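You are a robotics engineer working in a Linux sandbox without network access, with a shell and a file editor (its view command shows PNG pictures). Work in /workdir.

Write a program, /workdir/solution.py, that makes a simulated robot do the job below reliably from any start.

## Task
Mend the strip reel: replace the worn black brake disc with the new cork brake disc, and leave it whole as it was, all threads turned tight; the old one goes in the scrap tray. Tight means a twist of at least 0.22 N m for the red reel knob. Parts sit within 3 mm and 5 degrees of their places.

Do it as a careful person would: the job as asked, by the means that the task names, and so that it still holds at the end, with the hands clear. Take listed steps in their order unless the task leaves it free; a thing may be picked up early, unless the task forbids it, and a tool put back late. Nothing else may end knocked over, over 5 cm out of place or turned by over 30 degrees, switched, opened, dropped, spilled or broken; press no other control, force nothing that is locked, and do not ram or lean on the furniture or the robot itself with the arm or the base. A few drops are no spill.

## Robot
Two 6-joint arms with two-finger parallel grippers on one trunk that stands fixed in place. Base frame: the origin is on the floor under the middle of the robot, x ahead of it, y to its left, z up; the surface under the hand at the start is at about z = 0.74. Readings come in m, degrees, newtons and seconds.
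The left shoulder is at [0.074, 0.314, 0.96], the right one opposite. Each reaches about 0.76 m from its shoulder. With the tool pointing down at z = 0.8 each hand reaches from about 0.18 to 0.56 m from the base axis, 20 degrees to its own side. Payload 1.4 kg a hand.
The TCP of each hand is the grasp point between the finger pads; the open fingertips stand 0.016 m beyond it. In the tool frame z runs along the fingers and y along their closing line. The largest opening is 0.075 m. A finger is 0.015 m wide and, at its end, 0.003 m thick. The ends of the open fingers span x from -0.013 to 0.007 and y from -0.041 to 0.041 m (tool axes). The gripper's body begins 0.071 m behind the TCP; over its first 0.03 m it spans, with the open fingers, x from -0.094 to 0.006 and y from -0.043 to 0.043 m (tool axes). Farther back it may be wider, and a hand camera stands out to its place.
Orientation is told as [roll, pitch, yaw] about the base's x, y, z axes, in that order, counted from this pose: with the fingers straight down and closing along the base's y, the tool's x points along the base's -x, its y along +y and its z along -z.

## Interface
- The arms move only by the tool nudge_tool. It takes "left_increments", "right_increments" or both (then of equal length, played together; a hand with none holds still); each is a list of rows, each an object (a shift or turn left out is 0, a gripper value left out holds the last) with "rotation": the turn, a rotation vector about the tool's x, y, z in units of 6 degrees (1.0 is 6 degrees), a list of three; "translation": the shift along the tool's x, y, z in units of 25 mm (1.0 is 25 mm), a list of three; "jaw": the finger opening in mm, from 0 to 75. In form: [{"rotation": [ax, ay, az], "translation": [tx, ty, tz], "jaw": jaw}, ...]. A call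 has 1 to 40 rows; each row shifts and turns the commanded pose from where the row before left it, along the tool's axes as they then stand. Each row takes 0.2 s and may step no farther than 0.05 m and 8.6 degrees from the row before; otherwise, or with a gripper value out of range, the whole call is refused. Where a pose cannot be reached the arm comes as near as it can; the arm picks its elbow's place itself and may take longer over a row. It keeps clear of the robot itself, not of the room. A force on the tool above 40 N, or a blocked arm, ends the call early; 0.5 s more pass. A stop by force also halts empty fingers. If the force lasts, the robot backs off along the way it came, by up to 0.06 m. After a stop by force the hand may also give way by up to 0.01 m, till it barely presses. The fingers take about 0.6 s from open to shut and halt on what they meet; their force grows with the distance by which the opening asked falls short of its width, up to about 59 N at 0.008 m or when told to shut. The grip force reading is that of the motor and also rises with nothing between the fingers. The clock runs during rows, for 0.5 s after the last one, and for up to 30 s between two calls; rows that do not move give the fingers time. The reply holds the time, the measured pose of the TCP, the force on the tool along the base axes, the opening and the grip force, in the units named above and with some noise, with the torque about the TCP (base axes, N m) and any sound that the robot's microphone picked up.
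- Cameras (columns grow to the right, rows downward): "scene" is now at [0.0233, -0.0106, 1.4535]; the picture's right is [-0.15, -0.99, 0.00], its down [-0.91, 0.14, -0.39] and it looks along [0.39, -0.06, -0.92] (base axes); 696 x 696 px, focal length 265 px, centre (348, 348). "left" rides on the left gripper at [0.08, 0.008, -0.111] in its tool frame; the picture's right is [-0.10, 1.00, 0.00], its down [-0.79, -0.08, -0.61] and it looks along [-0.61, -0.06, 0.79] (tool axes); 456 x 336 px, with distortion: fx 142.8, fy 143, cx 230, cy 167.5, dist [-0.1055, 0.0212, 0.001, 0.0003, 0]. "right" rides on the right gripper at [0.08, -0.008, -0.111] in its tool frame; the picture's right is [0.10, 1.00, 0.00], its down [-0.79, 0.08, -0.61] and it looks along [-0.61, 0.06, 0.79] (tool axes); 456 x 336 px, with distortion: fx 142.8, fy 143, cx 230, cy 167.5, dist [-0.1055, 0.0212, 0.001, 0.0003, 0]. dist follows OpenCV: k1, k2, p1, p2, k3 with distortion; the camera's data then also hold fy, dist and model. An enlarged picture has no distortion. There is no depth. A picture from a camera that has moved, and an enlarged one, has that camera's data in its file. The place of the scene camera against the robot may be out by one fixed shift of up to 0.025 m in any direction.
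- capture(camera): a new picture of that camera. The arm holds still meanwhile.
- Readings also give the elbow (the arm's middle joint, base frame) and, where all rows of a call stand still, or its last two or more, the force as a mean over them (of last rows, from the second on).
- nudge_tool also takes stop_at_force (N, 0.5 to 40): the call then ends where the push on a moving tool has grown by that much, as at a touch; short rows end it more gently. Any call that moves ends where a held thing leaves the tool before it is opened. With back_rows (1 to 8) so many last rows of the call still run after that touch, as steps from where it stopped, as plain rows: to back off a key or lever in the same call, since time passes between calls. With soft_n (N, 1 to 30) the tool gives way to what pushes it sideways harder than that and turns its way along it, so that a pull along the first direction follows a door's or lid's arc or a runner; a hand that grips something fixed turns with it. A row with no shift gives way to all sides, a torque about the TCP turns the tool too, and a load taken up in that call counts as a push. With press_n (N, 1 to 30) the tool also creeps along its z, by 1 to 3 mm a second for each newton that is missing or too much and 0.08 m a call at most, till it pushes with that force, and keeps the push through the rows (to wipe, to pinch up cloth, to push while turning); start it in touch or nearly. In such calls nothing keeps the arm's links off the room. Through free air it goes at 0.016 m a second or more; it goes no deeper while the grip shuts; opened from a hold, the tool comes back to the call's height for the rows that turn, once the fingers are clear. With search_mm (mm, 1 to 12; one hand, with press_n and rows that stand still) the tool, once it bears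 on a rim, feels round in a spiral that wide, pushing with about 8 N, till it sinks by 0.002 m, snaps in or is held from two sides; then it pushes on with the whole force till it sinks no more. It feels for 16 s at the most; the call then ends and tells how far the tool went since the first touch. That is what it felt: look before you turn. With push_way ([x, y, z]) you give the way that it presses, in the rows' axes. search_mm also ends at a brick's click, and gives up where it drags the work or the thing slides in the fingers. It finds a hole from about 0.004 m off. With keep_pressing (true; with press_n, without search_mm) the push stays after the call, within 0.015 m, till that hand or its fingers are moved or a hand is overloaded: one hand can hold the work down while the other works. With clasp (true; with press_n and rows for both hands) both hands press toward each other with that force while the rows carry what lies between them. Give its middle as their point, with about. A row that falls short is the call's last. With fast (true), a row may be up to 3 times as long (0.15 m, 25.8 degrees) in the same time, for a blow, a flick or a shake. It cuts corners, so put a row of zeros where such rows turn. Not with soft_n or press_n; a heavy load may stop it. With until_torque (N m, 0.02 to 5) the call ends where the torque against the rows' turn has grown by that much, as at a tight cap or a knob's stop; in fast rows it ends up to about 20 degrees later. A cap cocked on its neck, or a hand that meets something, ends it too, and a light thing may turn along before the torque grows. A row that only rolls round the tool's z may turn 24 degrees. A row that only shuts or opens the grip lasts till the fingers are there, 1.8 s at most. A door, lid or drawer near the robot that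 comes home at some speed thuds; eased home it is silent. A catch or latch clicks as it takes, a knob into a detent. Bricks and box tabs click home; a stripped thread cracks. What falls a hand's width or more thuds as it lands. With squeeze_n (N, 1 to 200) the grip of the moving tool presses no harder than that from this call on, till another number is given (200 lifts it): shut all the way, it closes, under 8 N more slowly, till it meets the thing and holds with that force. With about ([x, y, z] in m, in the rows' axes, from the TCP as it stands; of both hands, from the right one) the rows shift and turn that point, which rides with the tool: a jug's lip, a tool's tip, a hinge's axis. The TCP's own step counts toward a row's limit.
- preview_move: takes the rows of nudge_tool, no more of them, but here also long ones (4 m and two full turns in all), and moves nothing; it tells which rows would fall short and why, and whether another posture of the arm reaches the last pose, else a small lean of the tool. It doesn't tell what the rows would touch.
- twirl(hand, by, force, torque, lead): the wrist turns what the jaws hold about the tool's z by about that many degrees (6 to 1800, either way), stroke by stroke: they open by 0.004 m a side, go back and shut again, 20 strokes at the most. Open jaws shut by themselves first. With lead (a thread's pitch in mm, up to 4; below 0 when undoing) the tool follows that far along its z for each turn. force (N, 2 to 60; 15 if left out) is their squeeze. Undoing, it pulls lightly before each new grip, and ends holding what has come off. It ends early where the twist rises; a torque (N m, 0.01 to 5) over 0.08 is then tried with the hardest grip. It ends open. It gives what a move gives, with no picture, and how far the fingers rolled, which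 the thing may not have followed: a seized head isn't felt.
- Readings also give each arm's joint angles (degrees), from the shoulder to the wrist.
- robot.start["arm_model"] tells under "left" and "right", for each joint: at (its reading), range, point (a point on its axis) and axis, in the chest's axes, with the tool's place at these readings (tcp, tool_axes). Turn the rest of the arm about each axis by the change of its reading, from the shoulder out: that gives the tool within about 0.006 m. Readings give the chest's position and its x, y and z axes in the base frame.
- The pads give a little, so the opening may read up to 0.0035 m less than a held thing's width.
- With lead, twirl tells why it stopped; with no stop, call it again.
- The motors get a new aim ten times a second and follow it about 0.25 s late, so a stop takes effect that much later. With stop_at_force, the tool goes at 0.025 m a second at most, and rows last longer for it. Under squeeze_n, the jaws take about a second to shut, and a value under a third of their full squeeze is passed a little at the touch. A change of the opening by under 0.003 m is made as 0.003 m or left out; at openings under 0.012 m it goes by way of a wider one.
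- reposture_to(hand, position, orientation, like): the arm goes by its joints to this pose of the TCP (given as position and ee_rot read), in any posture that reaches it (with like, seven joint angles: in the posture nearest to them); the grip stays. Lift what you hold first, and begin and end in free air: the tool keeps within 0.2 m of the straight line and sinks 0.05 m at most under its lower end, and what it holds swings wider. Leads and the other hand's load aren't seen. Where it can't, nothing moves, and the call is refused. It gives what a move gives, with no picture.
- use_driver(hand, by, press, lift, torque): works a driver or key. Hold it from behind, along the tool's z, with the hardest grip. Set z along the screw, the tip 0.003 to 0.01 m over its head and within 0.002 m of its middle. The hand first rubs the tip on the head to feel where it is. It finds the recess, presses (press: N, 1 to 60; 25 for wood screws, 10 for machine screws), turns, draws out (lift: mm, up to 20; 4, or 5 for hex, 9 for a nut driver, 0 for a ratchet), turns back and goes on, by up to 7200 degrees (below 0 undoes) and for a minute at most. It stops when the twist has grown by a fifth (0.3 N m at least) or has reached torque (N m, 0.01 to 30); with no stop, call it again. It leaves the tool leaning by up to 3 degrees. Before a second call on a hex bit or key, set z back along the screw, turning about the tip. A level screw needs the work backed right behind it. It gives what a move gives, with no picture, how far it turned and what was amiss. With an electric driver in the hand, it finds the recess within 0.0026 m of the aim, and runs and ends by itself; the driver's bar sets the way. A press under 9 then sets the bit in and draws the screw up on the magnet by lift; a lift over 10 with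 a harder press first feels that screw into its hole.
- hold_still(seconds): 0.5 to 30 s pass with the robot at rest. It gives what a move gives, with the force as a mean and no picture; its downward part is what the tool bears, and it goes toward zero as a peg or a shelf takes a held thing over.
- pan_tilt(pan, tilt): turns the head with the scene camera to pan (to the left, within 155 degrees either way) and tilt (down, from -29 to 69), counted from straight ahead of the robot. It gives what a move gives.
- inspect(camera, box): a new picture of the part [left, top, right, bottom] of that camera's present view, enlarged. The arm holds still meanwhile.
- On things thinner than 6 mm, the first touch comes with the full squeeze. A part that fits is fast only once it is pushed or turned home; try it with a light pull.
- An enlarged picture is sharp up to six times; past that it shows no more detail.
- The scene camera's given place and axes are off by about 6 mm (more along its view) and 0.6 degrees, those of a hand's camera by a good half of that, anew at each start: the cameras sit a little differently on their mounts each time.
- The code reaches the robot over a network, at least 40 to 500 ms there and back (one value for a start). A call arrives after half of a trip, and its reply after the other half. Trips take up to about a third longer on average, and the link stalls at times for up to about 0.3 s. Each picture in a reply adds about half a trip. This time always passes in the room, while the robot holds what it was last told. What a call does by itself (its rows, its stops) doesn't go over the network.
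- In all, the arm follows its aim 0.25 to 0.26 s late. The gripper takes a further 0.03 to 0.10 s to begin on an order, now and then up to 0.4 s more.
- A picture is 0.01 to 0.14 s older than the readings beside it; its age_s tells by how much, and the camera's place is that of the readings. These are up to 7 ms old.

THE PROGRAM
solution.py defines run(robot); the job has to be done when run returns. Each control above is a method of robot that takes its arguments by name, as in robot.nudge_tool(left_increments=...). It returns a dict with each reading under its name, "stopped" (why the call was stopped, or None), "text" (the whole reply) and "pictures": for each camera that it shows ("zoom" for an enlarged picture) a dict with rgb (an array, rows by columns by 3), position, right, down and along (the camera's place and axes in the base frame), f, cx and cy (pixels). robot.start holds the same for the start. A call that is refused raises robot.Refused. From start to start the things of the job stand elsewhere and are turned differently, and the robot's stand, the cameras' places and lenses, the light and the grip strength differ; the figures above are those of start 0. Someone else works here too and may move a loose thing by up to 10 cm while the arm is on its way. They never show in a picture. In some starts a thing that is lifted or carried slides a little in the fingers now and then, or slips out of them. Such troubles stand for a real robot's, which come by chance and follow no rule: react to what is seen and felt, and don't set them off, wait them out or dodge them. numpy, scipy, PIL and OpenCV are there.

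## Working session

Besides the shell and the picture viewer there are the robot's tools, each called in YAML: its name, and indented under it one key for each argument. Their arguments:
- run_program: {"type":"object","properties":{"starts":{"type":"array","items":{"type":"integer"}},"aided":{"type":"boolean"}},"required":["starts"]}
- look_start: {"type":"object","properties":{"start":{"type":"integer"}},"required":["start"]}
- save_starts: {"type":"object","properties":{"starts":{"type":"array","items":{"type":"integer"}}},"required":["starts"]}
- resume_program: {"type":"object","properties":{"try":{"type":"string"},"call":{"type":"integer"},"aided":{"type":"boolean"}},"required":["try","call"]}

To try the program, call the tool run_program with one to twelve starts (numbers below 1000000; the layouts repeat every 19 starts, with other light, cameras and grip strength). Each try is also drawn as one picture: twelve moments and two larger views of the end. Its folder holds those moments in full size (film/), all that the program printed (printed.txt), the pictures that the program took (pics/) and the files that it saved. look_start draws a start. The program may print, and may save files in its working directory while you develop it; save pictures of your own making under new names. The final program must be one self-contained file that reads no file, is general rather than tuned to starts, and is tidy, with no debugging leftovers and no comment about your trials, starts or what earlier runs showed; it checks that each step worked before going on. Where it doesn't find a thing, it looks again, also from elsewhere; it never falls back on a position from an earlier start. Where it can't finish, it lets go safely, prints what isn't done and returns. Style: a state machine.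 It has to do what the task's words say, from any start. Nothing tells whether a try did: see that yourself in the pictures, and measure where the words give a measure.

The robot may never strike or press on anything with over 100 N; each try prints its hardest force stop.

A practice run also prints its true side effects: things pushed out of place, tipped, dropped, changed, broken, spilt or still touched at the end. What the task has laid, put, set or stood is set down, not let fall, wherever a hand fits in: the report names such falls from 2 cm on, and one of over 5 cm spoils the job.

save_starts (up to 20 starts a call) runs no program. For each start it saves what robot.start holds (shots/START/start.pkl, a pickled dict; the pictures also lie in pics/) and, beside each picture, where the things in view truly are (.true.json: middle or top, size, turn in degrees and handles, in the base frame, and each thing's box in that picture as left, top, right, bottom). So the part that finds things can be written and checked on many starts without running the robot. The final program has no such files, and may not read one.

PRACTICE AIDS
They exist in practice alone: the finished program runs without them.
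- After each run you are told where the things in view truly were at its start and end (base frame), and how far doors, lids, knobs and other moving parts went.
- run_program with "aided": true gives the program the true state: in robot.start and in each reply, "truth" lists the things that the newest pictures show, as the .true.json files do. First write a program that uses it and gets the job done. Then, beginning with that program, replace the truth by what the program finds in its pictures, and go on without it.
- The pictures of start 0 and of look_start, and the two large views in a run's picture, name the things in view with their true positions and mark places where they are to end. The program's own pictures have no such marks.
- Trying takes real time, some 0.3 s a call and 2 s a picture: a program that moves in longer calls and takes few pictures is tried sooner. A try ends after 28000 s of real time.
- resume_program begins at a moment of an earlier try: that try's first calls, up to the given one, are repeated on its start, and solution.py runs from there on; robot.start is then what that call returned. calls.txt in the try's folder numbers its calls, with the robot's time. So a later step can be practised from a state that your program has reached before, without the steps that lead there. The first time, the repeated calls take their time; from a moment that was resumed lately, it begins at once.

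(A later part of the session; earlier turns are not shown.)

```bash
cd /workdir/dev; wc -l *.py; cat job.py
```

```text
    39 base0.py
    14 build.py
    24 cal.py
   329 core.py
    43 e1.py
    51 e2.py
    27 e3.py
    23 e4.py
    17 e5.py
    14 ed.py
   748 job.py
    45 kin0.py
    12 mont.py
   101 rec.py
    22 scan.py
   203 shapes.py
    23 t1.py
    11 t10.py
    15 t11.py
    14 t12.py
     4 t13.py
    19 t14.py
    23 t15.py
    47 t16.py
    24 t17.py
    18 t18.py
     6 t19.py
    32 t2.py
     5 t20.py
     9 t21.py
    20 t22.py
    28 t23.py
    19 t23b.py
    12 t24.py
    15 t25.py
    20 t26.py
    20 t27.py
    15 t28.py
    20 t29.py
    51 t3.py
     9 t30.py
    16 t31.py
    10 t32.py
     4 t4.py
    31 t5.py
    19 t6.py
    14 t7.py
    22 t8.py
    17 t9.py
    16 t9b.py
    18 t9c.py
    32 util.py
   332 vis.py
    15 vw.py
    10 x1.py
     6 x2.py
    22 x3.py
    10 x4.py
  2785 total
from shapes import *
#---

SPINDLE_TIP = TABLE + 0.108
PITCH = 1.25 * MM
TIGHT = 0.22
TWIST_MARGIN = 0.15
PLATE_EDGE = 0.16
TIPPING_LEANS = (35, -27)
TIPPING_PADS = np.array([-4.0, 0.0, 9.5]) * MM
LEANS = (0, 12, -12, 22, -22, 32, -32)
HEAD_VIEWS = ((0, 62), (25, 55), (-25, 55), (0, 45))
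MOST_TURNS = 12
MOST_TROUBLES = 15
MOST_STEPS = 300


def hand_points(opening):
    """Points on the underside of the fingers, the gripper's body, the camera and the wrist, in the tool's frame."""
    layers = (((-13, 7), opening / 2 + 4, 16), ((-40, -15, 7), opening / 2 + 18, -25),
              (np.linspace(-94, 7, 7), 55, -71), ((45, 68), 20, -100), ((100,), 20, -125), ((-80, -10), 35, -240))
    return np.array([(x, y, z) for xs, half, z in layers for x in xs for y in np.linspace(-half, half, 7)]) * MM


def standing(pose, z):
    """This pose made upright, at this height."""
    return Pose([*pose.p[:2], z], swing(pose.axis, UP) @ pose.R)


class Job:
    """The state machine. Each state does one step, checks it and returns the next state."""

    def __init__(self, robot):
        self.link = Link(robot)
        self.hands = [Hand(self.link, side) for side in ("left", "right")]
        self.knob = Part("red reel knob", [knob_shape()], "red", 19, 18.7, 20, 98, 2.5, shows_tilt=False,
                         lying=lying_shape(18.1, 9.6, rough=0.9), capped=True)
        self.spring = Part("yellow brake spring", [spring_shape()], "yellow", 11.5, 11.5, 20, 78, 3.5,
                           lying=lying_shape(11.5, 9.7, rough=0.4))
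        self.keeper = Part("black star keeper", [keeper_shape()], "grey", 68, 23, 23, 55, 7, symmetry=60)
        self.reel = Part("brass coil reel", [reel_shape()], "brass", 70, 15, 25, 47, 10.5)
        self.worn = Part("worn black brake disc", [disc_shape("warm", "dark", "warm"), disc_shape("dark", "dark", "warm")],
                         "grey", 27, 27, 11, 36, 2)
        self.cork = Part("new cork brake disc", [disc_shape("warm", "warm", "light")], "tan", 27, 27, 11, 36, 2)
        self.tray = Tray()
        self.stack = [self.worn, self.reel, self.keeper, self.spring, self.knob]
        self.wanted = [self.cork] + self.stack[1:]
        self.parts = [self.cork] + self.stack
        self.spindle = self.bench = self.worker = self.part = None
        self.head_shift = np.zeros(3)
        self.spots, self.unknown = {}, []
        self.lined_up = self.tight = self.askew = False
        self.turns, self.thread_turns = 0.0, MOST_TURNS
        self.troubles = self.false_starts = 0

    def run(self):
        state = self.survey
        for _ in range(MOST_STEPS):
            try:
                state = state()
            except (Trouble, ValueError) as trouble:
                print(f"{state.__name__}: {trouble}")
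                state = self.recover
            if state is None:
                return
        self.give_up()

    # States

    def survey(self):
        """Find the reel, the cork disc and the tray with the head camera."""
        for pan, tilt in HEAD_VIEWS:
            view = self.overview(pan, tilt)
            for thing, z in ((self.reel, self.reel.seat), (self.cork, TABLE), (self.tray, TABLE)):
                thing.pose = thing.pose or thing.find(view, Pose([0.4, 0, z]), 0.5, lambda grid: grid[..., 0] > 0.15,
                                                      depth=0.02, tilt=0.5)
            if self.reel.pose and self.cork.pose and self.tray.pose:
                break
        else:
            raise Trouble("the reel, the cork disc and the tray are not all in sight")
        reel = self.reel.pose
        self.bench = Bench(view, [self.reel.hull(reel, 0.012), self.reel.hull(reel.shifted(-0.047 * UP), 0.02),
                                  ring(reel.p + 0.071 * UP, 0.03), self.cork.hull(self.cork.pose, 0.008),
                                  self.tray.hull(self.tray.pose, 0.015)])
        self.head_shift[2] += self.reel.seat - reel.p[2]
        self.cork.pose, self.cork.place = standing(self.cork.pose, TABLE), "bench"
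        self.set_spindle(reel.p)
        self.worker = min(self.hands, key=lambda hand: apart(hand.base, self.spindle))
        return self.line_up

    def line_up(self):
        """Look at the reel from several sides, to fix the spindle's place and learn the arm's errors."""
        hand = self.use(self.worker)
        above = self.spindle + (CRUISE + 0.015 - TABLE) * UP
        for turn in (0, 35, -35):
            hand.travel(upright(above, hand.bearing(above) + turn))
            seen = self.sight_spindle(span=0.04, doubt=15)
            if seen is not None:
                break
        else:
            self.worker = self.reel.pose = self.cork.pose = self.tray.pose = None
            raise Trouble("the hand's camera does not find the reel")
        shift = (seen - self.spindle) * [1, 1, 0]
        self.head_shift += shift
        self.bench.grid = self.bench.grid + shift
        for thing in (self.cork, self.tray):
            thing.pose = thing.pose.shifted(shift)
        self.set_spindle(seen)
        low, high = self.stroke()
        sightings = 0
        for yaw in np.linspace(high, low, 5):
            hand.travel(upright([*self.spindle[:2], CRUISE], yaw))
            sightings += self.sight_spindle(span=0.015) is not None
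        if sightings < 3:
            raise Trouble("the reel does not show well enough from above")
        self.lined_up = True
        for part in (self.reel, self.keeper, self.knob, self.spring):
            self.spots[part] = self.free_spot(part, [(hand, part.grip(0))])
        return self.choose

    def choose(self):
        """Pick the next step from where the parts are."""
        if not self.lined_up:
            return self.line_up if self.worker else self.survey
        for self.part in [self.tray] + self.parts:
            if self.part.place == "lost":
                return self.seek
        stripped = self.stack == self.wanted[:len(self.stack)] and not self.askew
        due = self.wanted[len(self.stack)] if stripped and len(self.stack) < len(self.wanted) else None
        for hand in self.hands:
            if hand.held:
                self.part = hand.held
                if hand.held is self.worn and self.stance(hand, self.tray.pose.p, hand.grip):
                    return self.scrap
                if hand.held is due and hand is self.worker and angle(hand.grip.axis, -UP) < 8:
                    return self.start_thread if due is self.knob else self.put_on
                return self.park
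        for self.part in self.parts:
            if self.part.place == "bench" and self.part.lies:
                return self.stand_up
        if not stripped:
            self.part = self.stack[-1]
            return self.unscrew if self.part is self.knob else self.take_off
        self.part = self.worn if self.worn.place != "tray" else due
        if self.part:
            return self.pick_up
        return self.check if self.tight else self.screw_down

    def unscrew(self):
        """Turn the knob back stroke by stroke, till a light pull lifts it."""
        hand, knob = self.worker, self.knob
        low, high = self.approach_knob()
        self.tight = False
        for _ in range(int(MOST_TURNS * 360 / (high - low))):
            self.grip_knob(low)
            if self.turn_knob(high):
                raise Trouble("the knob does not turn")
            if self.knob_is_loose():
                self.thread_turns = min(self.thread_turns, self.turns)
                self.carry(hand, knob, knob.grip(0))
                return self.choose
        raise Trouble("the knob does not come off")

    def take_off(self):
        """Lift the uppermost part off the spindle."""
        hand, part = self.use(self.worker), self.part
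        tool = self.spindle_stance(part.grip(0), part.pose.p[2])
        self.sight_seated(part, heading(tool.R))
        if part.yaw is None:
            part.yaw = heading(part.pose.R)
        hand.travel(at_height(tool, CRUISE))
        self.descend(hand, tool)
        self.grasp(hand, part)
        self.carry(hand, part, tool.inv() @ part.pose)
        return self.choose

    def pick_up(self):
        """Take a part from the bench."""
        part = self.part
        hand, tool = self.taker(part)
        if self.reach_for(hand, part, tool):
            self.grasp(hand, part)
            self.carry(hand, part, hand.pose.inv() @ part.pose)
        return self.choose

    def stand_up(self):
        """Take a part that lies on its side, so as to set it down on the edge of its foot."""
        part = self.part
        hand, tool, lean = self.tipper(part)
        if self.reach_for(hand, part, tool):
            self.grasp(hand, part)
            left = np.radians(90 - np.ptp(TIPPING_LEANS))
            middle = UP * (part.core * np.sin(left) + part.height / 2 * np.cos(left))
            self.carry(hand, part, (upright(middle, 0, lean) @ Pose(-TIPPING_PADS)).inv())
        return self.choose

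    def park(self):
        """Set the held part down on a free spot, from which the hand that needs it next can take it."""
        part = self.part
        hand = self.holder()
        users = [(hand, hand.grip), self.next_user(part)]
        spot = self.spots.pop(part, None)
        if spot is None or not self.is_free(part, spot, users):
            spot = self.free_spot(part, users)
        if spot is None:
            raise Trouble(f"there is no free spot for the {part.name}")
        tool = self.stance(hand, spot, hand.grip)
        hand.travel(at_height(tool, CRUISE))
        if self.touch_down(hand, Pose(spot, (tool @ hand.grip).R)) > 0.007:
            self.unknown.append(Post(spot, part.radius, 0.025))
            raise Trouble(f"something lies where the {part.name} was to go")
        self.release(hand, "bench", TABLE)
        self.sight(hand, part)
        return self.choose

    def scrap(self):
        """Set the worn disc down in the tray."""
        hand, tray = self.holder(), self.tray
        tool = self.stance(hand, tray.pose.p, hand.grip)
        place = Pose([*tray.pose.p[:2], tray.floor], (tool @ hand.grip).R)
        hand.travel(at_height(tool, CRUISE))
        for height in (CRUISE, tool.p[2] + 0.045):
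            hand.go(at_height(tool, height), rest=1)
            if self.sight_tray(hand, place.p) < 0.042:
                return self.choose
        if self.touch_down(hand, place) > 0.012:
            raise Trouble("the worn disc does not reach the tray's floor")
        self.release(hand, "tray", tray.floor)
        if self.sight_tray(hand, place.p) < 0.02:
            self.worn.place = "bench"
            raise Trouble("the worn disc is not in the tray")
        return self.choose

    def put_on(self):
        """Slide the held part down the spindle to its seat."""
        hand, part = self.worker, self.part
        yaws = None if part.yaw is None else part.yaw + np.arange(0, 360, part.symmetry or 360)
        place = self.align(self.spindle_stance(hand.grip, part.seat, yaws))
        seat = at_height(place, part.seat) @ hand.grip.inv()
        for _ in range(4):
            hand.lower(seat.shifted(-0.005 * UP), 7)
            if hand.pose.p[2] - seat.p[2] < 0.003:
                break
            hand.feel_for_hole()
            seat = at_height(hand.pose, seat.p[2])
        else:
            raise Trouble(f"the {part.name} does not go down the spindle")
        self.release(hand, "spindle", part.seat)
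        self.sight_seated(part, heading(hand.goal.R))
        return self.choose

    def start_thread(self):
        """Set the knob on the spindle's tip and turn it till a light pull no longer lifts it."""
        hand, knob = self.worker, self.knob
        low, high = self.stroke()
        place = self.align(upright(self.spindle, high))
        hand.lower(at_height(place, SPINDLE_TIP - 0.008) @ hand.grip.inv(), 4, step=0.0015)
        if self.false_starts:
            hand.feel_for_hole()
            place = hand.pose @ hand.grip
        knob.pose = at_height(place, (hand.goal @ hand.grip).p[2] - 0.0015)
        hand.go(knob.pose @ hand.grip.inv())
        knob.place, hand.held, self.turns = "spindle", None, self.thread_turns
        self.stack.append(knob)
        for _ in range(3):
            if not self.turn_knob(low, until_torque=0.15):
                break
        if self.knob_is_loose():
            self.false_starts += 1
            self.carry(hand, knob, hand.grip)
            raise Trouble("the knob's thread has not caught")
        return self.screw_down

    def screw_down(self):
        """Run the knob down stroke by stroke, till the twist rises."""
        low, high = self.approach_knob()
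        while self.turns > -3:
            self.grip_knob(high)
            if self.turn_knob(low, until_torque=0.1):
                return self.tighten
        self.askew = True
        raise Trouble("the knob does not come to its seat")

    def tighten(self):
        """Turn on in small steps, till the twist stays well over what is asked."""
        hand = self.worker
        low, high = self.stroke()
        early = self.turns > self.thread_turns - 2
        self.grip_knob(high, 45)
        twists = [0.0]
        for yaw in np.arange(high - 2, max(low, high - 50), -2.0):
            self.turn_knob(yaw)
            twists.append(hand.read("wrist_torque")[2])
            if min(twists[-2:]) > TIGHT + (0 if early else TWIST_MARGIN):
                break
        else:
            return self.screw_down
        hand.set_jaw(self.knob.opening)
        self.tight, self.askew = not early, early
        if early:
            raise Trouble("the knob binds before it comes to its seat")
        self.turns = 0.0
        return self.choose

    def check(self):
        """See that the tight knob sits on its seat, and draw the hands clear."""
        self.knob.pose = at_height(self.knob.pose, self.knob.seat)
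        self.sight_seated(self.knob, np.mean(self.stroke()))
        for hand in self.hands:
            hand.stow()
        print("Done: the cork disc is in, the knob is tight and the worn disc lies in the tray.")
        return None

    def seek(self):
        """Look for a thing that is not where it should be: on the spindle, then on the bench."""
< truncated lines 376-510 >
...each")

    def tipper(self, part):
        """The hand and the pose that take a lying part, and the lean with which that hand then stands it up."""
        middle = part.pose.p + part.core * UP
        for gap in (0.012, 0.003):
            for hand in sorted(self.hands, key=lambda hand: hand is not self.worker):
                for take, put in (TIPPING_LEANS, TIPPING_LEANS[::-1]):
                    for flip in (0,) if part.capped else (0, 180):
                        tool = upright(middle, heading(part.pose.R) + flip + 180 * (take > put), take) @ Pose(-TIPPING_PADS)
                        if self.suits(hand, tool, part.pose.p, part.opening, gap):
                            return hand, tool, put
        raise Trouble(f"the {part.name} lies on its side where no hand can stand it up")

    def room(self, part, points):
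        """The gap that this part would leave round itself at these points."""
        taken = [Post(spot, other.radius, 0) for other, spot in self.spots.items() if other is not part and spot is not None]
        gaps = [thing.distance(points) for thing in self.things(part) + taken] + [self.bench.distance("other", points) - 0.01]
        return np.minimum(np.min(gaps, 0) - max(part.radius, 0.03), self.bench.distance("tall", points) - 0.065)

    def is_free(self, part, spot, users):
        return self.room(part, spot) > 0.012 and all(self.stance(hand, spot, grip) for hand, grip in users)

    def free_spot(self, part, users):
        """A spot on the bare bench that suits these hands and grips: roomy, and well within their reach."""
        points = self.bench.grid[::3, ::3].reshape(-1, 3)
        room = self.room(part, points)
        reach = np.max([apart(points, hand.base) for hand, _ in users], 0)
        shared = np.max([apart(points, hand.base) for hand in self.hands], 0)
        cost = (apart(points, self.spindle) + 3 * np.maximum(reach - 0.42, 0) + 2 * np.maximum(0.31 - points[:, 0], 0)
                - 8 * np.minimum(room, 0.035) + 1.5 * np.maximum(0.55 - shared, 0) * (part in self.wanted[1:]))
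        cost[(room < 0.013) | (reach > 0.52) | (points[:, 0] < 0.22)] = np.inf
        for best in np.argsort(cost)[:150]:
            if np.isfinite(cost[best]) and self.is_free(part, points[best], users):
                return points[best]
        return None

    # Looking

    def overview(self, pan, tilt):
        """The bench as the head camera sees it, with both hands out of the way."""
        for hand in self.hands:
            hand.stow()
        self.link("pan_tilt", pan=pan, tilt=tilt)
        whole = View(self.link("capture", camera="scene")["pictures"]["scene"])
        view = self.link.zoom("scene", whole.project(np.array([(x, y, TABLE) for x in (0.14, 0.7) for y in (-0.62, 0.62)])))
        view.camera = view.camera.shifted(self.head_shift)
        return view

    def views_round(self, point):
        """Pictures of the bench round this point: from the head, then from the hands."""
        for pan, tilt in HEAD_VIEWS[:3]:
            yield self.overview(pan, tilt)
        for hand in self.hands:
            for spot in ring(point, 0.07, 4):
                tool = self.stance(hand, spot, self.cork.grip(0))
                if tool:
                    self.use(hand).travel(at_height(tool, CRUISE + 0.02), jaw=None if hand.held else WIDE)
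                    yield hand.look(ring(point, 0.2))

    def use(self, hand):
        """Make way for this hand; before its first step, place its camera against its fingertips."""
        for other in self.hands:
            if other is not hand:
                other.stow()
        tried = []
        while not hand.ready and len(tried) < 3:
            patch = Post(self.spindle, 0.075, 0)
            self.unknown += tried
            spot = self.free_spot(patch, [(hand, self.cork.grip(0))])
            self.unknown = [thing for thing in self.unknown if thing not in tried]
            if spot is None:
                break
            tried.append(Post(spot, 0.0, 0.0))
            tool = self.stance(hand, spot, self.cork.grip(0))
            tool = tool.shifted(0.04 * tool.R[:, 0])
            hand.travel(at_height(tool, CRUISE + 0.02), jaw=WIDE)
            hand.go(at_height(tool, TABLE + 0.1), rest=1)
            hand.ready = hand.find_fingertips()
        hand.ready = True
        return hand

    def sight_spindle(self, span=0.008, doubt=0.8):
        """Where the spindle stands, told by the reel's flange or by the base; the working hand learns from it."""
        hand = self.worker
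        shape, z = (flange_shape(), self.reel.seat) if self.reel in self.stack else (base_shape(), TABLE)
        for part in self.stack:
            shape.solid(part.core / MM, (part.seat - z) / MM, (part.seat + part.height - z) / MM)
        foot = np.r_[self.spindle[:2], z]
        view = hand.look(ring(foot, 0.075 + span))
        if hand.held:
            spokes = hand.held is self.keeper
            view.cover(hand.held.hull(view.tool @ hand.grip, hand.held.core - hand.held.radius if spokes else 0.002))
        seen, matched = refine(view, shape, search(view, shape, Pose(foot), span, span / 2))
        if matched < 0.55 or len(shape.outline(view, seen)[0]) < 50:
            return None
        return hand.learn(view, seen, foot, (doubt, doubt, 0.5, 0.25)).p

    def sight(self, hand, part):
        """Find a part on the bench with the hand's camera, near where it was last seen."""
        options = dict(depth=0.004, tilt=2.0) if len(hand.sightings) > 1 else dict(depth=0.02, tilt=5.0)
        for attempt in range(3):
            if attempt == 2:
                hand.travel()
            rough = part.pose if attempt == 0 else part.find(
                hand.look(ring(part.pose.p, 0.12 + part.radius)), part.pose, 0.13, self.vacant(part), **options)
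            view = rough and hand.look(part.hull(rough, 0.012 + options["depth"]))
            seen = rough and part.fit_resting(view, rough if attempt and options["depth"] > 0.01 else standing(rough, TABLE), 0.012, **options)
            if seen:
                if part.shows_tilt and not part.lies:
                    blur = (np.linalg.norm(view.camera.p - seen.p) / 0.15) ** 2
                    doubt = blur * np.array((1.0, 1.5) if part is self.spring else (0.4, 0.3))
                    seen = hand.learn(view, seen, standing(seen, TABLE).p, (100, 100, *doubt))
                part.pose = standing(seen, TABLE)
                return
        part.place = "lost"
        raise Trouble(f"the {part.name} is not where it was")

    def shows_on_spindle(self, part, z, first_yaw):
        """Whether a part stands on the spindle at this height, as seen from above at this yaw or from other sides."""
        hand = self.use(self.worker)
        seat = standing(Pose(self.spindle, part.pose.R), z)
        for yaw in (first_yaw, *np.linspace(*self.stroke(), 3)):
            hand.travel(upright([*self.spindle[:2], CRUISE], yaw), jaw=part.opening)
            self.sight_spindle()
            seen = part.fit(hand.look(part.hull(seat, 0.012)), seat, 0.005)
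            if seen and np.linalg.norm(seen.p - seat.p) < 0.005:
                part.pose = standing(Pose(self.spindle, seen.R), z)
                return True
        return False

    def sight_seated(self, part, yaw):
        if not self.shows_on_spindle(part, part.pose.p[2], yaw):
            self.stack.remove(part)
            part.place = "lost"
            raise Trouble(f"the {part.name} does not show on its seat")

    def sight_tray(self, hand, point):
        """Find the tray with the hand's camera; tells how far inside its rim this point lies."""
        tray = self.tray
        for again in (False, True):
            if again:
                hand.travel()
            view = hand.look(ring(tray.pose.p, 0.18))
            if hand.held:
                view.cover(hand.held.hull(view.tool @ hand.grip, 0.002))
            seen = tray.find(view, tray.pose, 0.12, self.vacant(tray))
            if seen:
                tray.pose = seen
                return -tray.distance(point)
        tray.place = "lost"
        raise Trouble("the tray is not where it was")

    def sight_grip(self, hand):
        """Feel that the part is still held, and see how it sits in the fingers."""
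        part = hand.held
        if not self.holds(hand, part):
            raise Trouble(f"the {part.name} has left the fingers")
        if part.lies:
            return
        for span, tilt in ((0.008, 3.0), (0.016, 8.0)):
            view = hand.look(part.hull(hand.pose @ hand.grip, span + 0.004))
            seen = part.fit(view, view.tool @ hand.grip, span, depth=span / 2, tilt=tilt)
            if seen:
                hand.grip = view.tool.inv() @ seen
                return

    # Moves

    def holder(self):
        return next(hand for hand in self.hands if hand.held)

    def holds(self, hand, part):
        return abs(hand.width - 2 * part.core / MM + 1) < 4

    def reach_for(self, hand, part, tool):
        """Bring the open fingers round a part on the bench, looking all the way; tells whether it stayed as it was."""
        offset, lay, yaw = tool.p - part.pose.p, part.lies, heading(part.pose.R)
        self.use(hand).travel(at_height(tool, CRUISE), jaw=part.opening)
        for rise, leeway in ((0.04, 0.015), (0.0, 0.008), (None, 0.003)):
            expected = part.pose.p
            self.sight(hand, part)
            turned = abs(wrap(heading(part.pose.R) - yaw, 360 if part.capped else 180))
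            if apart(part.pose.p, expected) > leeway or part.lies != lay or (lay and turned > 7):
                return False
            tool = Pose(part.pose.p + offset, tool.R)
            if rise:
                hand.go(tool.shifted(rise * UP), rest=1)
            elif rise == 0:
                self.descend(hand, tool)
        hand.settle(tool)
        return True

    def descend(self, hand, tool):
        """Bring the open fingers down round a part."""
        hand.settle(tool.shifted(min(0.03, hand.pose.p[2] - tool.p[2]) * UP) if hand.pose.p[2] < CRUISE - 0.02
                    else at_height(tool, CRUISE - 0.01), within=0.001)
        if hand.lower(tool, 6, step=0.005) and hand.pose.p[2] > tool.p[2] + 0.003:
            raise Trouble("the fingers met something on their way down")
        hand.settle(tool)

    def grasp(self, hand, part, force=30):
        hand.set_jaw(0, squeeze_n=force)
        if not self.holds(hand, part):
            raise Trouble(f"the fingers have not got the {part.name}")

    def carry(self, hand, part, grip):
        """Lift a gripped part straight up, and check how it is held."""
        hand.held, hand.grip, part.place = part, grip, "hand"
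        if part in self.stack:
            self.stack.remove(part)
            self.askew = False
        hand.go(at_height(hand.goal, CRUISE), step=0.008, rest=1)
        self.sight_grip(hand)

    def touch_down(self, hand, place):
        """Lower the held part till it touches; tells how far above this place it did."""
        hand.aim = hand.reading()
        hand.go(at_height(hand.goal, min(hand.goal.p[2], (place @ hand.grip.inv()).p[2] + 0.035)), rest=1)
        self.sight_grip(hand)
        tool = standing(place, place.p[2]) @ hand.grip.inv()
        hand.settle(tool.shifted(0.03 * UP), within=0.002)
        if not hand.lower(tool.shifted(-0.012 * UP), 4) or not self.holds(hand, hand.held):
            raise Trouble(f"the {hand.held.name} did not touch down")
        return hand.pose.p[2] - tool.p[2]

    def release(self, hand, place, z):
        """Let go of the held part where it stands, and draw the fingers up."""
        part = hand.held
        part.pose, part.place = standing(hand.pose @ hand.grip, z), place
        hand.set_jaw(2 * part.core / MM + 10 if place == "tray" else part.opening)
        hand.held = None
        if place == "spindle":
            self.stack.append(part)
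        hand.go(at_height(hand.goal, min(hand.goal.p[2] + 0.045, CRUISE)), step=0.01, rest=1)

    def align(self, tool):
        """Hold the part upright just over the spindle's tip; tells its pose there."""
        hand = self.worker
        hand.travel(Pose([*tool.p[:2], CRUISE], tool.R))
        self.sight_grip(hand)
        seen = self.sight_spindle()
        centre = self.spindle if seen is None else seen
        place = standing(Pose(centre, (tool @ hand.grip).R), SPINDLE_TIP + 0.006)
        hand.settle(place @ hand.grip.inv(), within=0.0007)
        return place

    def at_knob(self, yaw):
        return Pose(self.knob.pose.p, spin(yaw)) @ self.knob.grip(0).inv()

    def knob_yaw(self):
        """The working hand's yaw, counted on from its arm's bearing."""
        bearing = self.worker.bearing(self.spindle)
        return bearing + wrap(heading(self.worker.goal.R) - bearing)

    def approach_knob(self):
        """Bring the fingers round the knob on the spindle, unless they hold it; tells the yaws of a stroke."""
        hand, knob = self.use(self.worker), self.knob
        tool = self.spindle_stance(knob.grip(0), knob.pose.p[2])
        if np.linalg.norm(hand.pose.p - tool.p) > 0.008 or not self.holds(hand, knob):
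            self.sight_seated(knob, heading(tool.R))
            hand.travel(at_height(tool, CRUISE))
            self.descend(hand, tool)
        return self.stroke()

    def grip_knob(self, yaw, force=25):
        """Open the fingers, roll them round the knob to this yaw, and grip it."""
        hand = self.worker
        hand.set_jaw(self.knob.opening)
        hand.aim = hand.reading()
        hand.go(*[self.at_knob(a) for a in np.linspace(self.knob_yaw(), yaw, 4)], turn=8.4, rest=1)
        hand.settle(self.at_knob(yaw))
        self.grasp(hand, self.knob, force)

    def turn_knob(self, yaw, **options):
        """Turn the gripped knob to this yaw of the hand, following its thread; tells why it was stopped, if it was."""
        hand, knob = self.worker, self.knob
        start, tool = self.knob_yaw(), hand.goal.shifted(-knob.pose.p)
        goals = [Pose(knob.pose.p + UP * PITCH * turn / 360, spin(turn)) @ tool for turn in np.linspace(0, yaw - start, 4)[1:]]
        stopped = hand.move(*goals, turn=8.0, rest=1, **options)
        self.turns += (self.knob_yaw() - start) / 360
        knob.pose = Pose([*self.spindle[:2], np.clip(knob.seat + PITCH * self.turns, knob.seat, SPINDLE_TIP)])
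        return stopped

    def knob_is_loose(self):
        """Pull lightly at the gripped knob; if it stays, ease off again."""
        hand = self.worker
        z = hand.pose.p[2]
        start = at_height(hand.goal, max(hand.goal.p[2], z))
        for pull, least in ((0.004, 0.002), (0.008, 0.005)):
            hand.go(start.shifted(pull * UP), rest=1)
            if hand.pose.p[2] - z < least:
                hand.go(start)
                return False
        return True


def run(robot):
    Job(robot).run()
```

```bash
cd /workdir/dev; sed -n 372,512p job.py
```

```text
    def set_spindle(self, point):
        self.spindle = np.r_[point[:2], TABLE]
        for part in self.stack:
            part.pose, part.place = Pose([*point[:2], part.seat]), "spindle"

    def things(self, but=None):
        """All that stands on the bench."""
        fixed = [Post(self.spindle, 0.072, 0.012), Post(self.spindle, 0.02, SPINDLE_TIP - TABLE), self.tray]
        return [thing for thing in fixed + self.unknown + [part for part in self.parts if part.place in ("bench", "spindle")]
                if thing is not but]

    def vacant(self, part):
        """A test for the points at which this part may lie."""
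        others = [thing for thing in self.things(part) if isinstance(thing, Part)]
        return lambda grid: np.all([grid[..., 0] > 0.15] + [thing.distance(grid) > 0 for thing in others], 0)

    def clearance(self, tool, point, opening):
        """The least gap between the hand and anything but what lies at this point."""
        points = tool.apply(hand_points(opening))
        gaps = [points[:, 0] - PLATE_EDGE, self.bench.distance("tall", points) + 0.2 * (points[:, 2] - TABLE)]
        gaps += [np.maximum(thing.distance(points), points[:, 2] - thing.pose.p[2] - thing.height)
                 for thing in self.things() if thing.distance(point) > 0]
        return np.min(gaps)

    def stance(self, hand, point, grip, yaws=None, opening=WIDE, gap=0.012):
        """A tool pose in reach and in the clear at which a part so gripped stands at this point."""
        if not 0.12 < apart(point, hand.base) < 0.62:
            return None
        ahead = hand.bearing(point) - heading(grip.inv().R)
        yaws = ahead + np.arange(-110, 111, 10) if yaws is None else yaws
        for yaw in sorted(yaws, key=lambda yaw: abs(wrap(yaw - ahead))):
            tool = Pose(point, spin(yaw)) @ grip.inv()
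            if self.suits(hand, tool, point, opening, gap):
                return tool
        return None

    def suits(self, hand, tool, point, opening, gap):
        """Whether the hand can come straight down to this pose, at what lies at this point."""
        return (min(hand.slack(tool), hand.slack(at_height(tool, CRUISE))) > 3 and self.clearance(tool, point, opening) > gap
                and not any(apart(tool.p, pose.p) < 0.015 and between(tool.R, pose.R) < 14 for pose in hand.unreached))

    def spindle_stance(self, grip, z, yaws=None):
        point = np.r_[self.spindle[:2], z]
        tool = self.stance(self.worker, point, grip, yaws) or self.stance(self.worker, point, grip, gap=0.002)
        if not tool:
            raise Trouble("the spindle is out of reach")
        return tool

    def stroke(self):
        """The least and the greatest yaw between which the working hand can turn the knob."""
        middle = heading(self.spindle_stance(self.knob.grip(0), self.knob.seat).R)
        ends = []
        for step in (-5, 5):
            yaw = middle
            while abs(yaw - middle) < 90 and self.worker.slack(upright([*self.spindle[:2], 0.872], yaw + step)) > 3:
                yaw += step
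            ends.append(yaw)
        return ends

    def next_user(self, part):
        """The hand that is to bring this part to its place, and the grip that it needs for that."""
        if part is not self.worn:
            return self.worker, part.grip(0)
        for lean in LEANS:
            for hand in sorted(self.hands, key=lambda hand: hand is not self.worker):
                if self.stance(hand, self.tray.pose.p, part.grip(lean)):
                    return hand, part.grip(lean)
        raise Trouble("the tray is out of reach")

    def taker(self, part):
        """The hand that takes this part from the bench, and its pose for that."""
        nearest = sorted(self.hands, key=lambda hand: apart(hand.base, part.pose.p))
        choices = [self.next_user(part)] + [(hand, part.grip(lean)) for lean in LEANS for hand in nearest]
        for gap in (0.012, 0.003):
            for hand, grip in choices:
                tool = self.stance(hand, part.pose.p, grip, opening=part.opening, gap=gap)
                if tool:
                    return hand, tool
        raise Trouble(f"the {part.name} is out of reach")

    def tipper(self, part):
        """The hand and the pose that take a lying part, and the lean with which that hand then stands it up."""
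        middle = part.pose.p + part.core * UP
        for gap in (0.012, 0.003):
            for hand in sorted(self.hands, key=lambda hand: hand is not self.worker):
                for take, put in (TIPPING_LEANS, TIPPING_LEANS[::-1]):
                    for flip in (0,) if part.capped else (0, 180):
                        tool = upright(middle, heading(part.pose.R) + flip + 180 * (take > put), take) @ Pose(-TIPPING_PADS)
                        if self.suits(hand, tool, part.pose.p, part.opening, gap):
                            return hand, tool, put
        raise Trouble(f"the {part.name} lies on its side where no hand can stand it up")

    def room(self, part, points):
        """The gap that this part would leave round itself at these points."""
        taken = [Post(spot, other.radius, 0) for other, spot in self.spots.items() if other is not part and spot is not None]
        gaps = [thing.distance(points) for thing in self.things(part) + taken] + [self.bench.distance("other", points) - 0.01]
        return np.minimum(np.min(gaps, 0) - max(part.radius, 0.03), self.bench.distance("tall", points) - 0.065)

    def is_free(self, part, spot, users):
        return self.room(part, spot) > 0.012 and all(self.stance(hand, spot, grip) for hand, grip in users)

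    def free_spot(self, part, users):
        """A spot on the bare bench that suits these hands and grips: roomy, and well within their reach."""
        points = self.bench.grid[::3, ::3].reshape(-1, 3)
        room = self.room(part, points)
        reach = np.max([apart(points, hand.base) for hand, _ in users], 0)
        shared = np.max([apart(points, hand.base) for hand in self.hands], 0)
        cost = (apart(points, self.spindle) + 3 * np.maximum(reach - 0.42, 0) + 2 * np.maximum(0.31 - points[:, 0], 0)
                - 8 * np.minimum(room, 0.035) + 1.5 * np.maximum(0.55 - shared, 0) * (part in self.wanted[1:]))
        cost[(room < 0.013) | (reach > 0.52) | (points[:, 0] < 0.22)] = np.inf
        for best in np.argsort(cost)[:150]:
            if np.isfinite(cost[best]) and self.is_free(part, points[best], users):
                return points[best]
        return None

    # Looking

    def overview(self, pan, tilt):
        """The bench as the head camera sees it, with both hands out of the way."""
        for hand in self.hands:
            hand.stow()
        self.link("pan_tilt", pan=pan, tilt=tilt)
        whole = View(self.link("capture", camera="scene")["pictures"]["scene"])
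        view = self.link.zoom("scene", whole.project(np.array([(x, y, TABLE) for x in (0.14, 0.7) for y in (-0.62, 0.62)])))
        view.camera = view.camera.shifted(self.head_shift)
        return view

    def views_round(self, point):
        """Pictures of the bench round this point: from the head, then from the hands."""
        for pan, tilt in HEAD_VIEWS[:3]:
            yield self.overview(pan, tilt)
        for hand in self.hands:
            for spot in ring(point, 0.07, 4):
                tool = self.stance(hand, spot, self.cork.grip(0))
                if tool:
                    self.use(hand).travel(at_height(tool, CRUISE + 0.02), jaw=None if hand.held else WIDE)
                    yield hand.look(ring(point, 0.2))

    def use(self, hand):
        """Make way for this hand; before its first step, place its camera against its fingertips."""
        for other in self.hands:
```

```bash
cd /workdir/dev; cat core.py
```

```text
from vis import *
#---

TABLE = 0.74
CRUISE = 0.888
WIDE = 75.0
TIP = np.array([7.0, 0.0, 13.0])
TIP_THICKNESS = 3.1
FINGER = np.array([(8, -0.5, 15), (8, 4, 15), (-14, -0.5, 17), (8, 8, -6), (8, 34, -50), (8, 34, -75),
                   (8, -0.5, -75), (-62, -0.5, -75)], float)


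class Trouble(Exception):
    """A step did not work."""


def upright(p, yaw, lean=0.0):
    """A tool that points down, or outward from there by lean degrees."""
    return Pose(p, spin(yaw) @ rot([0, -np.radians(lean), 0]) @ DOWN)


def heading(R):
    """The yaw of a tool or a part, told by its y axis."""
    return np.degrees(np.arctan2(-R[0, 1], R[1, 1]))


def at_height(pose, z):
    return Pose([*pose.p[:2], z], pose.R)


def apart(a, b):
    """The level distance between points."""
    return np.linalg.norm((a - b)[..., :2], axis=-1)


def wrap(degrees, period=360.0):
    return (degrees + period / 2) % period - period / 2


def between(a, b):
    """The angle between two orientations."""
    return np.degrees(Rotation.from_matrix(a.T @ b).magnitude())


def blend(a, b, t):
    turn = Rotation.from_matrix(a.R.T @ b.R).as_rotvec()
    return Pose(a.p + t * (b.p - a.p), a.R @ rot(t * turn))


def camera_of(picture):
    axes = np.array([picture["right"], picture["down"], picture["along"]]).T
    return Pose(picture["position"], Rotation.from_matrix(axes).as_matrix())


class Link:
    """The robot with its newest readings."""

    def __init__(self, robot):
        self.robot, self.readings = robot, dict(robot.start)
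        self.gains = {name: white_balance(picture["rgb"]) for name, picture in robot.start["pictures"].items()}

    def __call__(self, control, **arguments):
        try:
            reply = getattr(self.robot, control)(**arguments)
        except self.robot.Refused as refusal:
            raise Trouble(f"{control} was refused: {refusal}") from None
        self.readings.update(reply)
        return reply

    def zoom(self, camera, uv):
        """An enlarged picture of the part of the camera's view that holds these pixels."""
        size = np.array(self.robot.start["pictures"][camera]["rgb"].shape[1::-1])
        low = np.clip(uv.min(0), 0, size - 24)
        high = np.clip(uv.max(0), low + 24, size)
        box = [int(round(x)) for x in (*low, *high)]
        return View(self("inspect", camera=camera, box=box)["pictures"]["zoom"], self.gains[camera])


class Hand:
    """One arm. Its poses are true ones: what its camera sees corrects what its motors read."""

    SPREAD = np.r_[np.radians([1.0, 1.0, 3.0, 4.0, 2.0, 0.35, 0.35, 1.0, 1.0]),
                   np.array([6, 6, 8, 8, 8, 3, 3, 3, 3]) * MM]

    def __init__(self, link, side):
        self.link, self.side = link, side
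        start = link.robot.start
        model = start["arm_model"][side]
        chest = np.array(start["chest position"])
        joints = np.array(model["point"]) + chest
        tool = Pose(model["tcp"] + chest, Rotation.from_matrix(np.array(model["tool_axes"]).T).as_matrix())
        self.base = np.r_[joints[0, :2], joints[1, 2]]
        self.links = [np.linalg.norm(a - b) for a, b in
                      ((joints[1], self.base), (joints[3], joints[1]), (joints[4], joints[3]))]
        self.crank = tool.inv().apply(joints[6]) * [1, 1, 0]
        self.wrist = np.diff(np.r_[tool.inv().apply(joints[4:6])[:, 2], 0])
        self.limits = np.array(model["range"])
        self.lens = start["pictures"][side]
        self.aim = self.reading()
        self.given_mount = self.aim.inv() @ camera_of(self.lens)
        self.mount = self.given_mount
        self.error = np.zeros(len(self.SPREAD))
        self.sightings, self.unreached = [], []
        self.ready = False
        self.held = self.grip = None

    def read(self, name):
        return np.array(self.link.readings[f"{self.side}_{name}"], float)

    def reading(self):
        return Pose(self.read("position"), Rotation.from_euler("xyz", self.read("ee_rot"), degrees=True).as_matrix() @ DOWN)

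    @property
    def pose(self):
        return self.corrected(self.reading())

    @property
    def goal(self):
        return self.corrected(self.aim)

    @property
    def width(self):
        return float(self.read("width")) / MM

    def bearing(self, point):
        return np.degrees(np.arctan2(*(point - self.base)[1::-1]))

    def effects(self, read):
        """How each of the arm's errors shifts and turns the tool at this pose."""
        roll = read.apply(self.crank)
        out = unit((roll - self.base) * [1, 1, 0])
        side, none = np.cross(UP, out), np.zeros(3)
        far, high = ((roll - self.base) @ out - 0.42) / 0.2, (roll[2] - 0.85) / 0.2
        turns = [(UP, self.base), (side, self.base), (read.axis, roll), (side, roll), (out, roll),
                 (read.R[:, 0], read.p), (read.R[:, 1], read.p), (side * far, roll), (side * high, roll)]
        shifts = [out, side, UP, *np.eye(3)[:2], out * far, out * high, UP * far, UP * high]
        return np.array([np.r_[np.cross(axis, read.p - point), axis] for axis, point in turns]
                        + [np.r_[shift, none] for shift in shifts]).T

    def corrected(self, read):
        change = self.effects(read) @ self.error
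        return Pose(read.p + change[:3], rot(change[3:]) @ read.R)

    def command_for(self, pose):
        read = pose
        for _ in range(4):
            change = self.effects(read) @ self.error
            read = Pose(pose.p - change[:3], rot(-change[3:]) @ pose.R)
        return read

    def learn(self, view, seen, place, doubt):
        """Fit the arm's errors to all sightings of upright things at known places (doubt: mm and degrees)."""
        self.sightings.append((view.read, self.effects(view.read), view.tool.inv() @ seen, np.array(place),
                               np.r_[np.array(doubt[:3]) * MM, np.radians([doubt[3]] * 2)]))
        for _ in range(3):
            matrix, vector = np.diag(self.SPREAD ** -2), -self.error / self.SPREAD ** 2
            for read, effects, relative, where, sigma in self.sightings:
                change = effects @ self.error
                tool = Pose(read.p + change[:3], rot(change[3:]) @ read.R)
                thing = tool @ relative
                miss = np.r_[thing.p - where, thing.axis[:2]] / sigma
                slope = np.r_[effects[:3] + np.cross(effects[3:].T, thing.p - tool.p).T,
                              np.cross(effects[3:].T, thing.axis).T[:2]] / sigma[:, None]
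                weight = 1 / np.sqrt(1 + (miss / 2.5) ** 2)
                matrix += slope.T @ (slope * weight[:, None])
                vector -= slope.T @ (miss * weight)
            self.error = self.error + np.linalg.solve(matrix, vector)
        return self.corrected(view.read) @ view.tool.inv() @ seen

    def slack(self, pose):
        """Degrees left to the nearest end of a joint's range at this pose; negative out of reach."""
        read = self.command_for(pose)
        hub = read.apply(self.crank) - self.wrist[1] * read.axis - self.base
        out = unit(hub * [1, 1, 0])
        side = np.cross(UP, out)
        down = unit(read.axis - (read.axis @ side) * side)
        arm = hub - self.wrist[0] * down
        offset, upper, fore = self.links
        r, z = arm @ out - offset, arm[2]
        cosine = (r * r + z * z - upper ** 2 - fore ** 2) / (2 * upper * fore)
        if cosine > 1:
            return -30.0 * cosine
        bend = np.arccos(max(cosine, -1))
        forearm = np.arctan2(z, r) - np.arctan2(upper * np.sin(bend), fore + upper * np.cos(bend))
        pitch = 76.2 + np.degrees(forearm - np.arctan2(down @ out, -down[2]))
        roll = angle(-read.R[:, 0], np.cross(down, side))
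        return min(self.limits[4, 1] - pitch, self.limits[6, 1] - roll, (np.degrees(bend) - 8) / 2,
                   self.limits[3, 1] - 13.8 - np.degrees(bend))

    def rows(self, poses):
        """Rows that take the aim through these read poses."""
        rows, last = [], self.aim
        for pose in poses:
            step = last.inv() @ pose
            rows.append({"translation": (step.p / 0.025).tolist(),
                         "rotation": (Rotation.from_matrix(step.R).as_rotvec(degrees=True) / 6).tolist()})
            last = pose
        return rows

    def path(self, goals, step, turn=7.0):
        poses, last = [], self.goal
        for goal in goals:
            count = int(max(np.linalg.norm(goal.p - last.p) / step, between(last.R, goal.R) / turn)) + 1
            poses += [self.command_for(blend(last, goal, (i + 1) / count)) for i in range(count)]
            last = goal
        return poses

    def nudge(self, rows, **options):
        return self.link("nudge_tool", **{f"{self.side}_increments": rows}, **options)

    def move(self, *goals, step=0.025, turn=7.0, jaw=None, rest=0, **options):
        """Go through these poses; tells why the move was stopped, if it was."""
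        poses = self.path(goals, step, turn)
        poses += poses[-1:] * rest
        for first in range(0, len(poses), 40):
            part = poses[first:first + 40]
            rows = self.rows(part)
            if jaw is not None:
                rows[0]["jaw"] = jaw
            reply = self.nudge(rows, **options)
            short = any(name.startswith(f"{self.side} hand out of reach") for name in reply)
            self.aim = self.reading() if reply["stopped"] or short else part[-1]
            if reply["stopped"]:
                return reply["stopped"]
            if short and np.linalg.norm(self.aim.p - part[-1].p) > 0.008:
                self.unreached.append(goals[-1])
                return "out of reach"
        return None

    def go(self, *goals, **options):
        """A move on which nothing should be met."""
        stopped = self.move(*goals, **options)
        if stopped:
            raise Trouble(f"the {self.side} hand was stopped on its way: {stopped}")

    def settle(self, goal, within=0.001):
        """Bring the free hand right to this pose, against sag and friction."""
        for _ in range(3):
            self.aim = self.reading()
            if np.linalg.norm(self.pose.p - goal.p) < within and between(self.pose.R, goal.R) < 1.0:
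                return
            self.go(goal, step=0.015, rest=1)

    def lower(self, goal, force, step=0.003):
        """Go slowly toward this pose; tells whether something was met on the way."""
        return self.move(goal, step=step, stop_at_force=force, rest=1) is not None

    def feel_for_hole(self):
        """Press the held part on what it has met, and feel round till it sinks."""
        self.nudge([{}] * 2, press_n=6, search_mm=6)
        self.aim = self.reading()

    def polar(self, pose):
        """Bearing, radius and height about the shoulder, with the tool's yaw and lean against the arm."""
        bearing = self.bearing(pose.p)
        lean = swing(-UP, spin(-bearing) @ pose.axis)
        yaw = heading(lean.T @ spin(-bearing) @ pose.R)
        return np.r_[bearing, np.hypot(*(pose.p - self.base)[:2]), pose.p[2], yaw, Rotation.from_matrix(lean).as_rotvec()]

    def within_reach(self, polar):
        """The pose with these polar values, drawn in and set upright as far as the arm needs."""
        turn = spin(polar[0])
        radii = np.arange(polar[1], min(polar[1], 0.3) - 0.001, -0.004)
        for radius, lean in [(radius, 1) for radius in radii] + [(radii[-1], lean) for lean in np.linspace(0.9, 0, 10)]:
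            pose = Pose([*(self.base + radius * turn[:, 0])[:2], polar[2]], turn @ rot(lean * polar[4:]) @ spin(polar[3]) @ DOWN)
            if self.slack(pose) > 1:
                break
        return pose

    def travel(self, *goals, jaw=None):
        """Go up to cruising height, and from there round the shoulder to each of these poses."""
        self.aim = self.reading()
        stops = [self.polar(pose) for pose in (self.goal, at_height(self.goal, max(self.goal.p[2], CRUISE)), *goals)]
        poses = []
        for a, b in zip(stops, stops[1:]):
            count = int(np.max(abs(b - a)[:4] / [4, 0.025, 0.02, 6.5])) + 1
            poses += [self.within_reach(a + (b - a) * (i + 1) / count) for i in range(count)]
        self.go(*poses, step=0.045, turn=8.0, jaw=jaw, rest=1)

    def stow(self):
        """Draw the hand in and aside, out of the head's sight of the bench."""
        side = np.sign(self.base[1])
        home = self.polar(upright(self.base * [1, 1, 0] + [0.16, 0.2 * side, 0.98], 30 * side))
        near = self.polar(self.pose)
        near[1:3], near[4:] = home[1:3], 0
        if np.linalg.norm(self.pose.p - self.within_reach(home).p) > 0.02:
            self.travel(self.within_reach(near), self.within_reach(home))

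    def set_jaw(self, opening, **options):
        return self.nudge([{"jaw": float(opening)}, {}], **options)

    def look(self, points):
        """An enlarged picture of these points, with the fingers masked."""
        seen = (self.pose @ self.mount).inv().apply(points)
        seen[:, 2] = np.maximum(seen[:, 2], 0.65 * np.linalg.norm(seen[:, :2], axis=1))
        lens = self.lens
        matrix = np.array([[lens["f"], 0, lens["cx"]], [0, lens.get("fy", lens["f"]), lens["cy"]], [0, 0, 1]])
        uv = cv2.projectPoints(seen, np.zeros(3), np.zeros(3), matrix, np.array(lens.get("dist", np.zeros(5)), float))[0]
        view = self.link.zoom(self.side, uv.reshape(-1, 2))
        view.read = view.camera @ self.given_mount.inv()
        view.tool = self.corrected(view.read)
        view.camera = view.tool @ self.mount
        for sign in (-1, 1):
            view.cover(view.tool.apply((FINGER + [0, self.width / 2, 0]) * [1, sign, 1] * MM))
        return view

    def find_fingertips(self):
        """Place the camera against the open fingers, seen over the bare bench."""
        half = (self.width + TIP_THICKNESS) / 2
        corners = [(x, y, TIP[2]) for x in (-14, 26) for y in (-half - 13, half + 13)]
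        self.mount = self.given_mount
        view = self.look(self.pose.apply(np.array(corners) * MM))
        x, y = np.meshgrid(np.arange(-10, 22, 0.1), np.arange(-11, 11, 0.1), indexing="ij")
        tips = []
        for sign in (-1, 1):
            plane = np.dstack([x, y + sign * half, 0 * x + TIP[2]])
            warmth = sample(view.map("warm"), view.project(view.tool.apply(plane * MM)))
            bench, finger = np.median(warmth[-30:]), np.percentile(warmth[:40], 92)
            covered = warmth > (bench + finger) / 2
            end = np.argmax(covered.sum(1) < 12)
            if finger - bench < 0.25 or end < 30 or covered[end + 15:].mean() > 0.01 or covered[end - 12].sum() > 45:
                return False
            tips.append([x[end, 0], plane[end - 12:end - 4, :, 1][covered[end - 12:end - 4]].mean(), TIP[2]])
        tips, eye = np.array(tips), self.mount.p / MM
        off = eye + (tips.mean(0) - eye) * 2 * half / (tips[1, 1] - tips[0, 1]) - TIP
        if np.linalg.norm(off) > 14 or abs(tips[1, 0] - tips[0, 0]) > 2.5:
            return False
        self.mount = self.given_mount.shifted(-off * MM)
        return True
```

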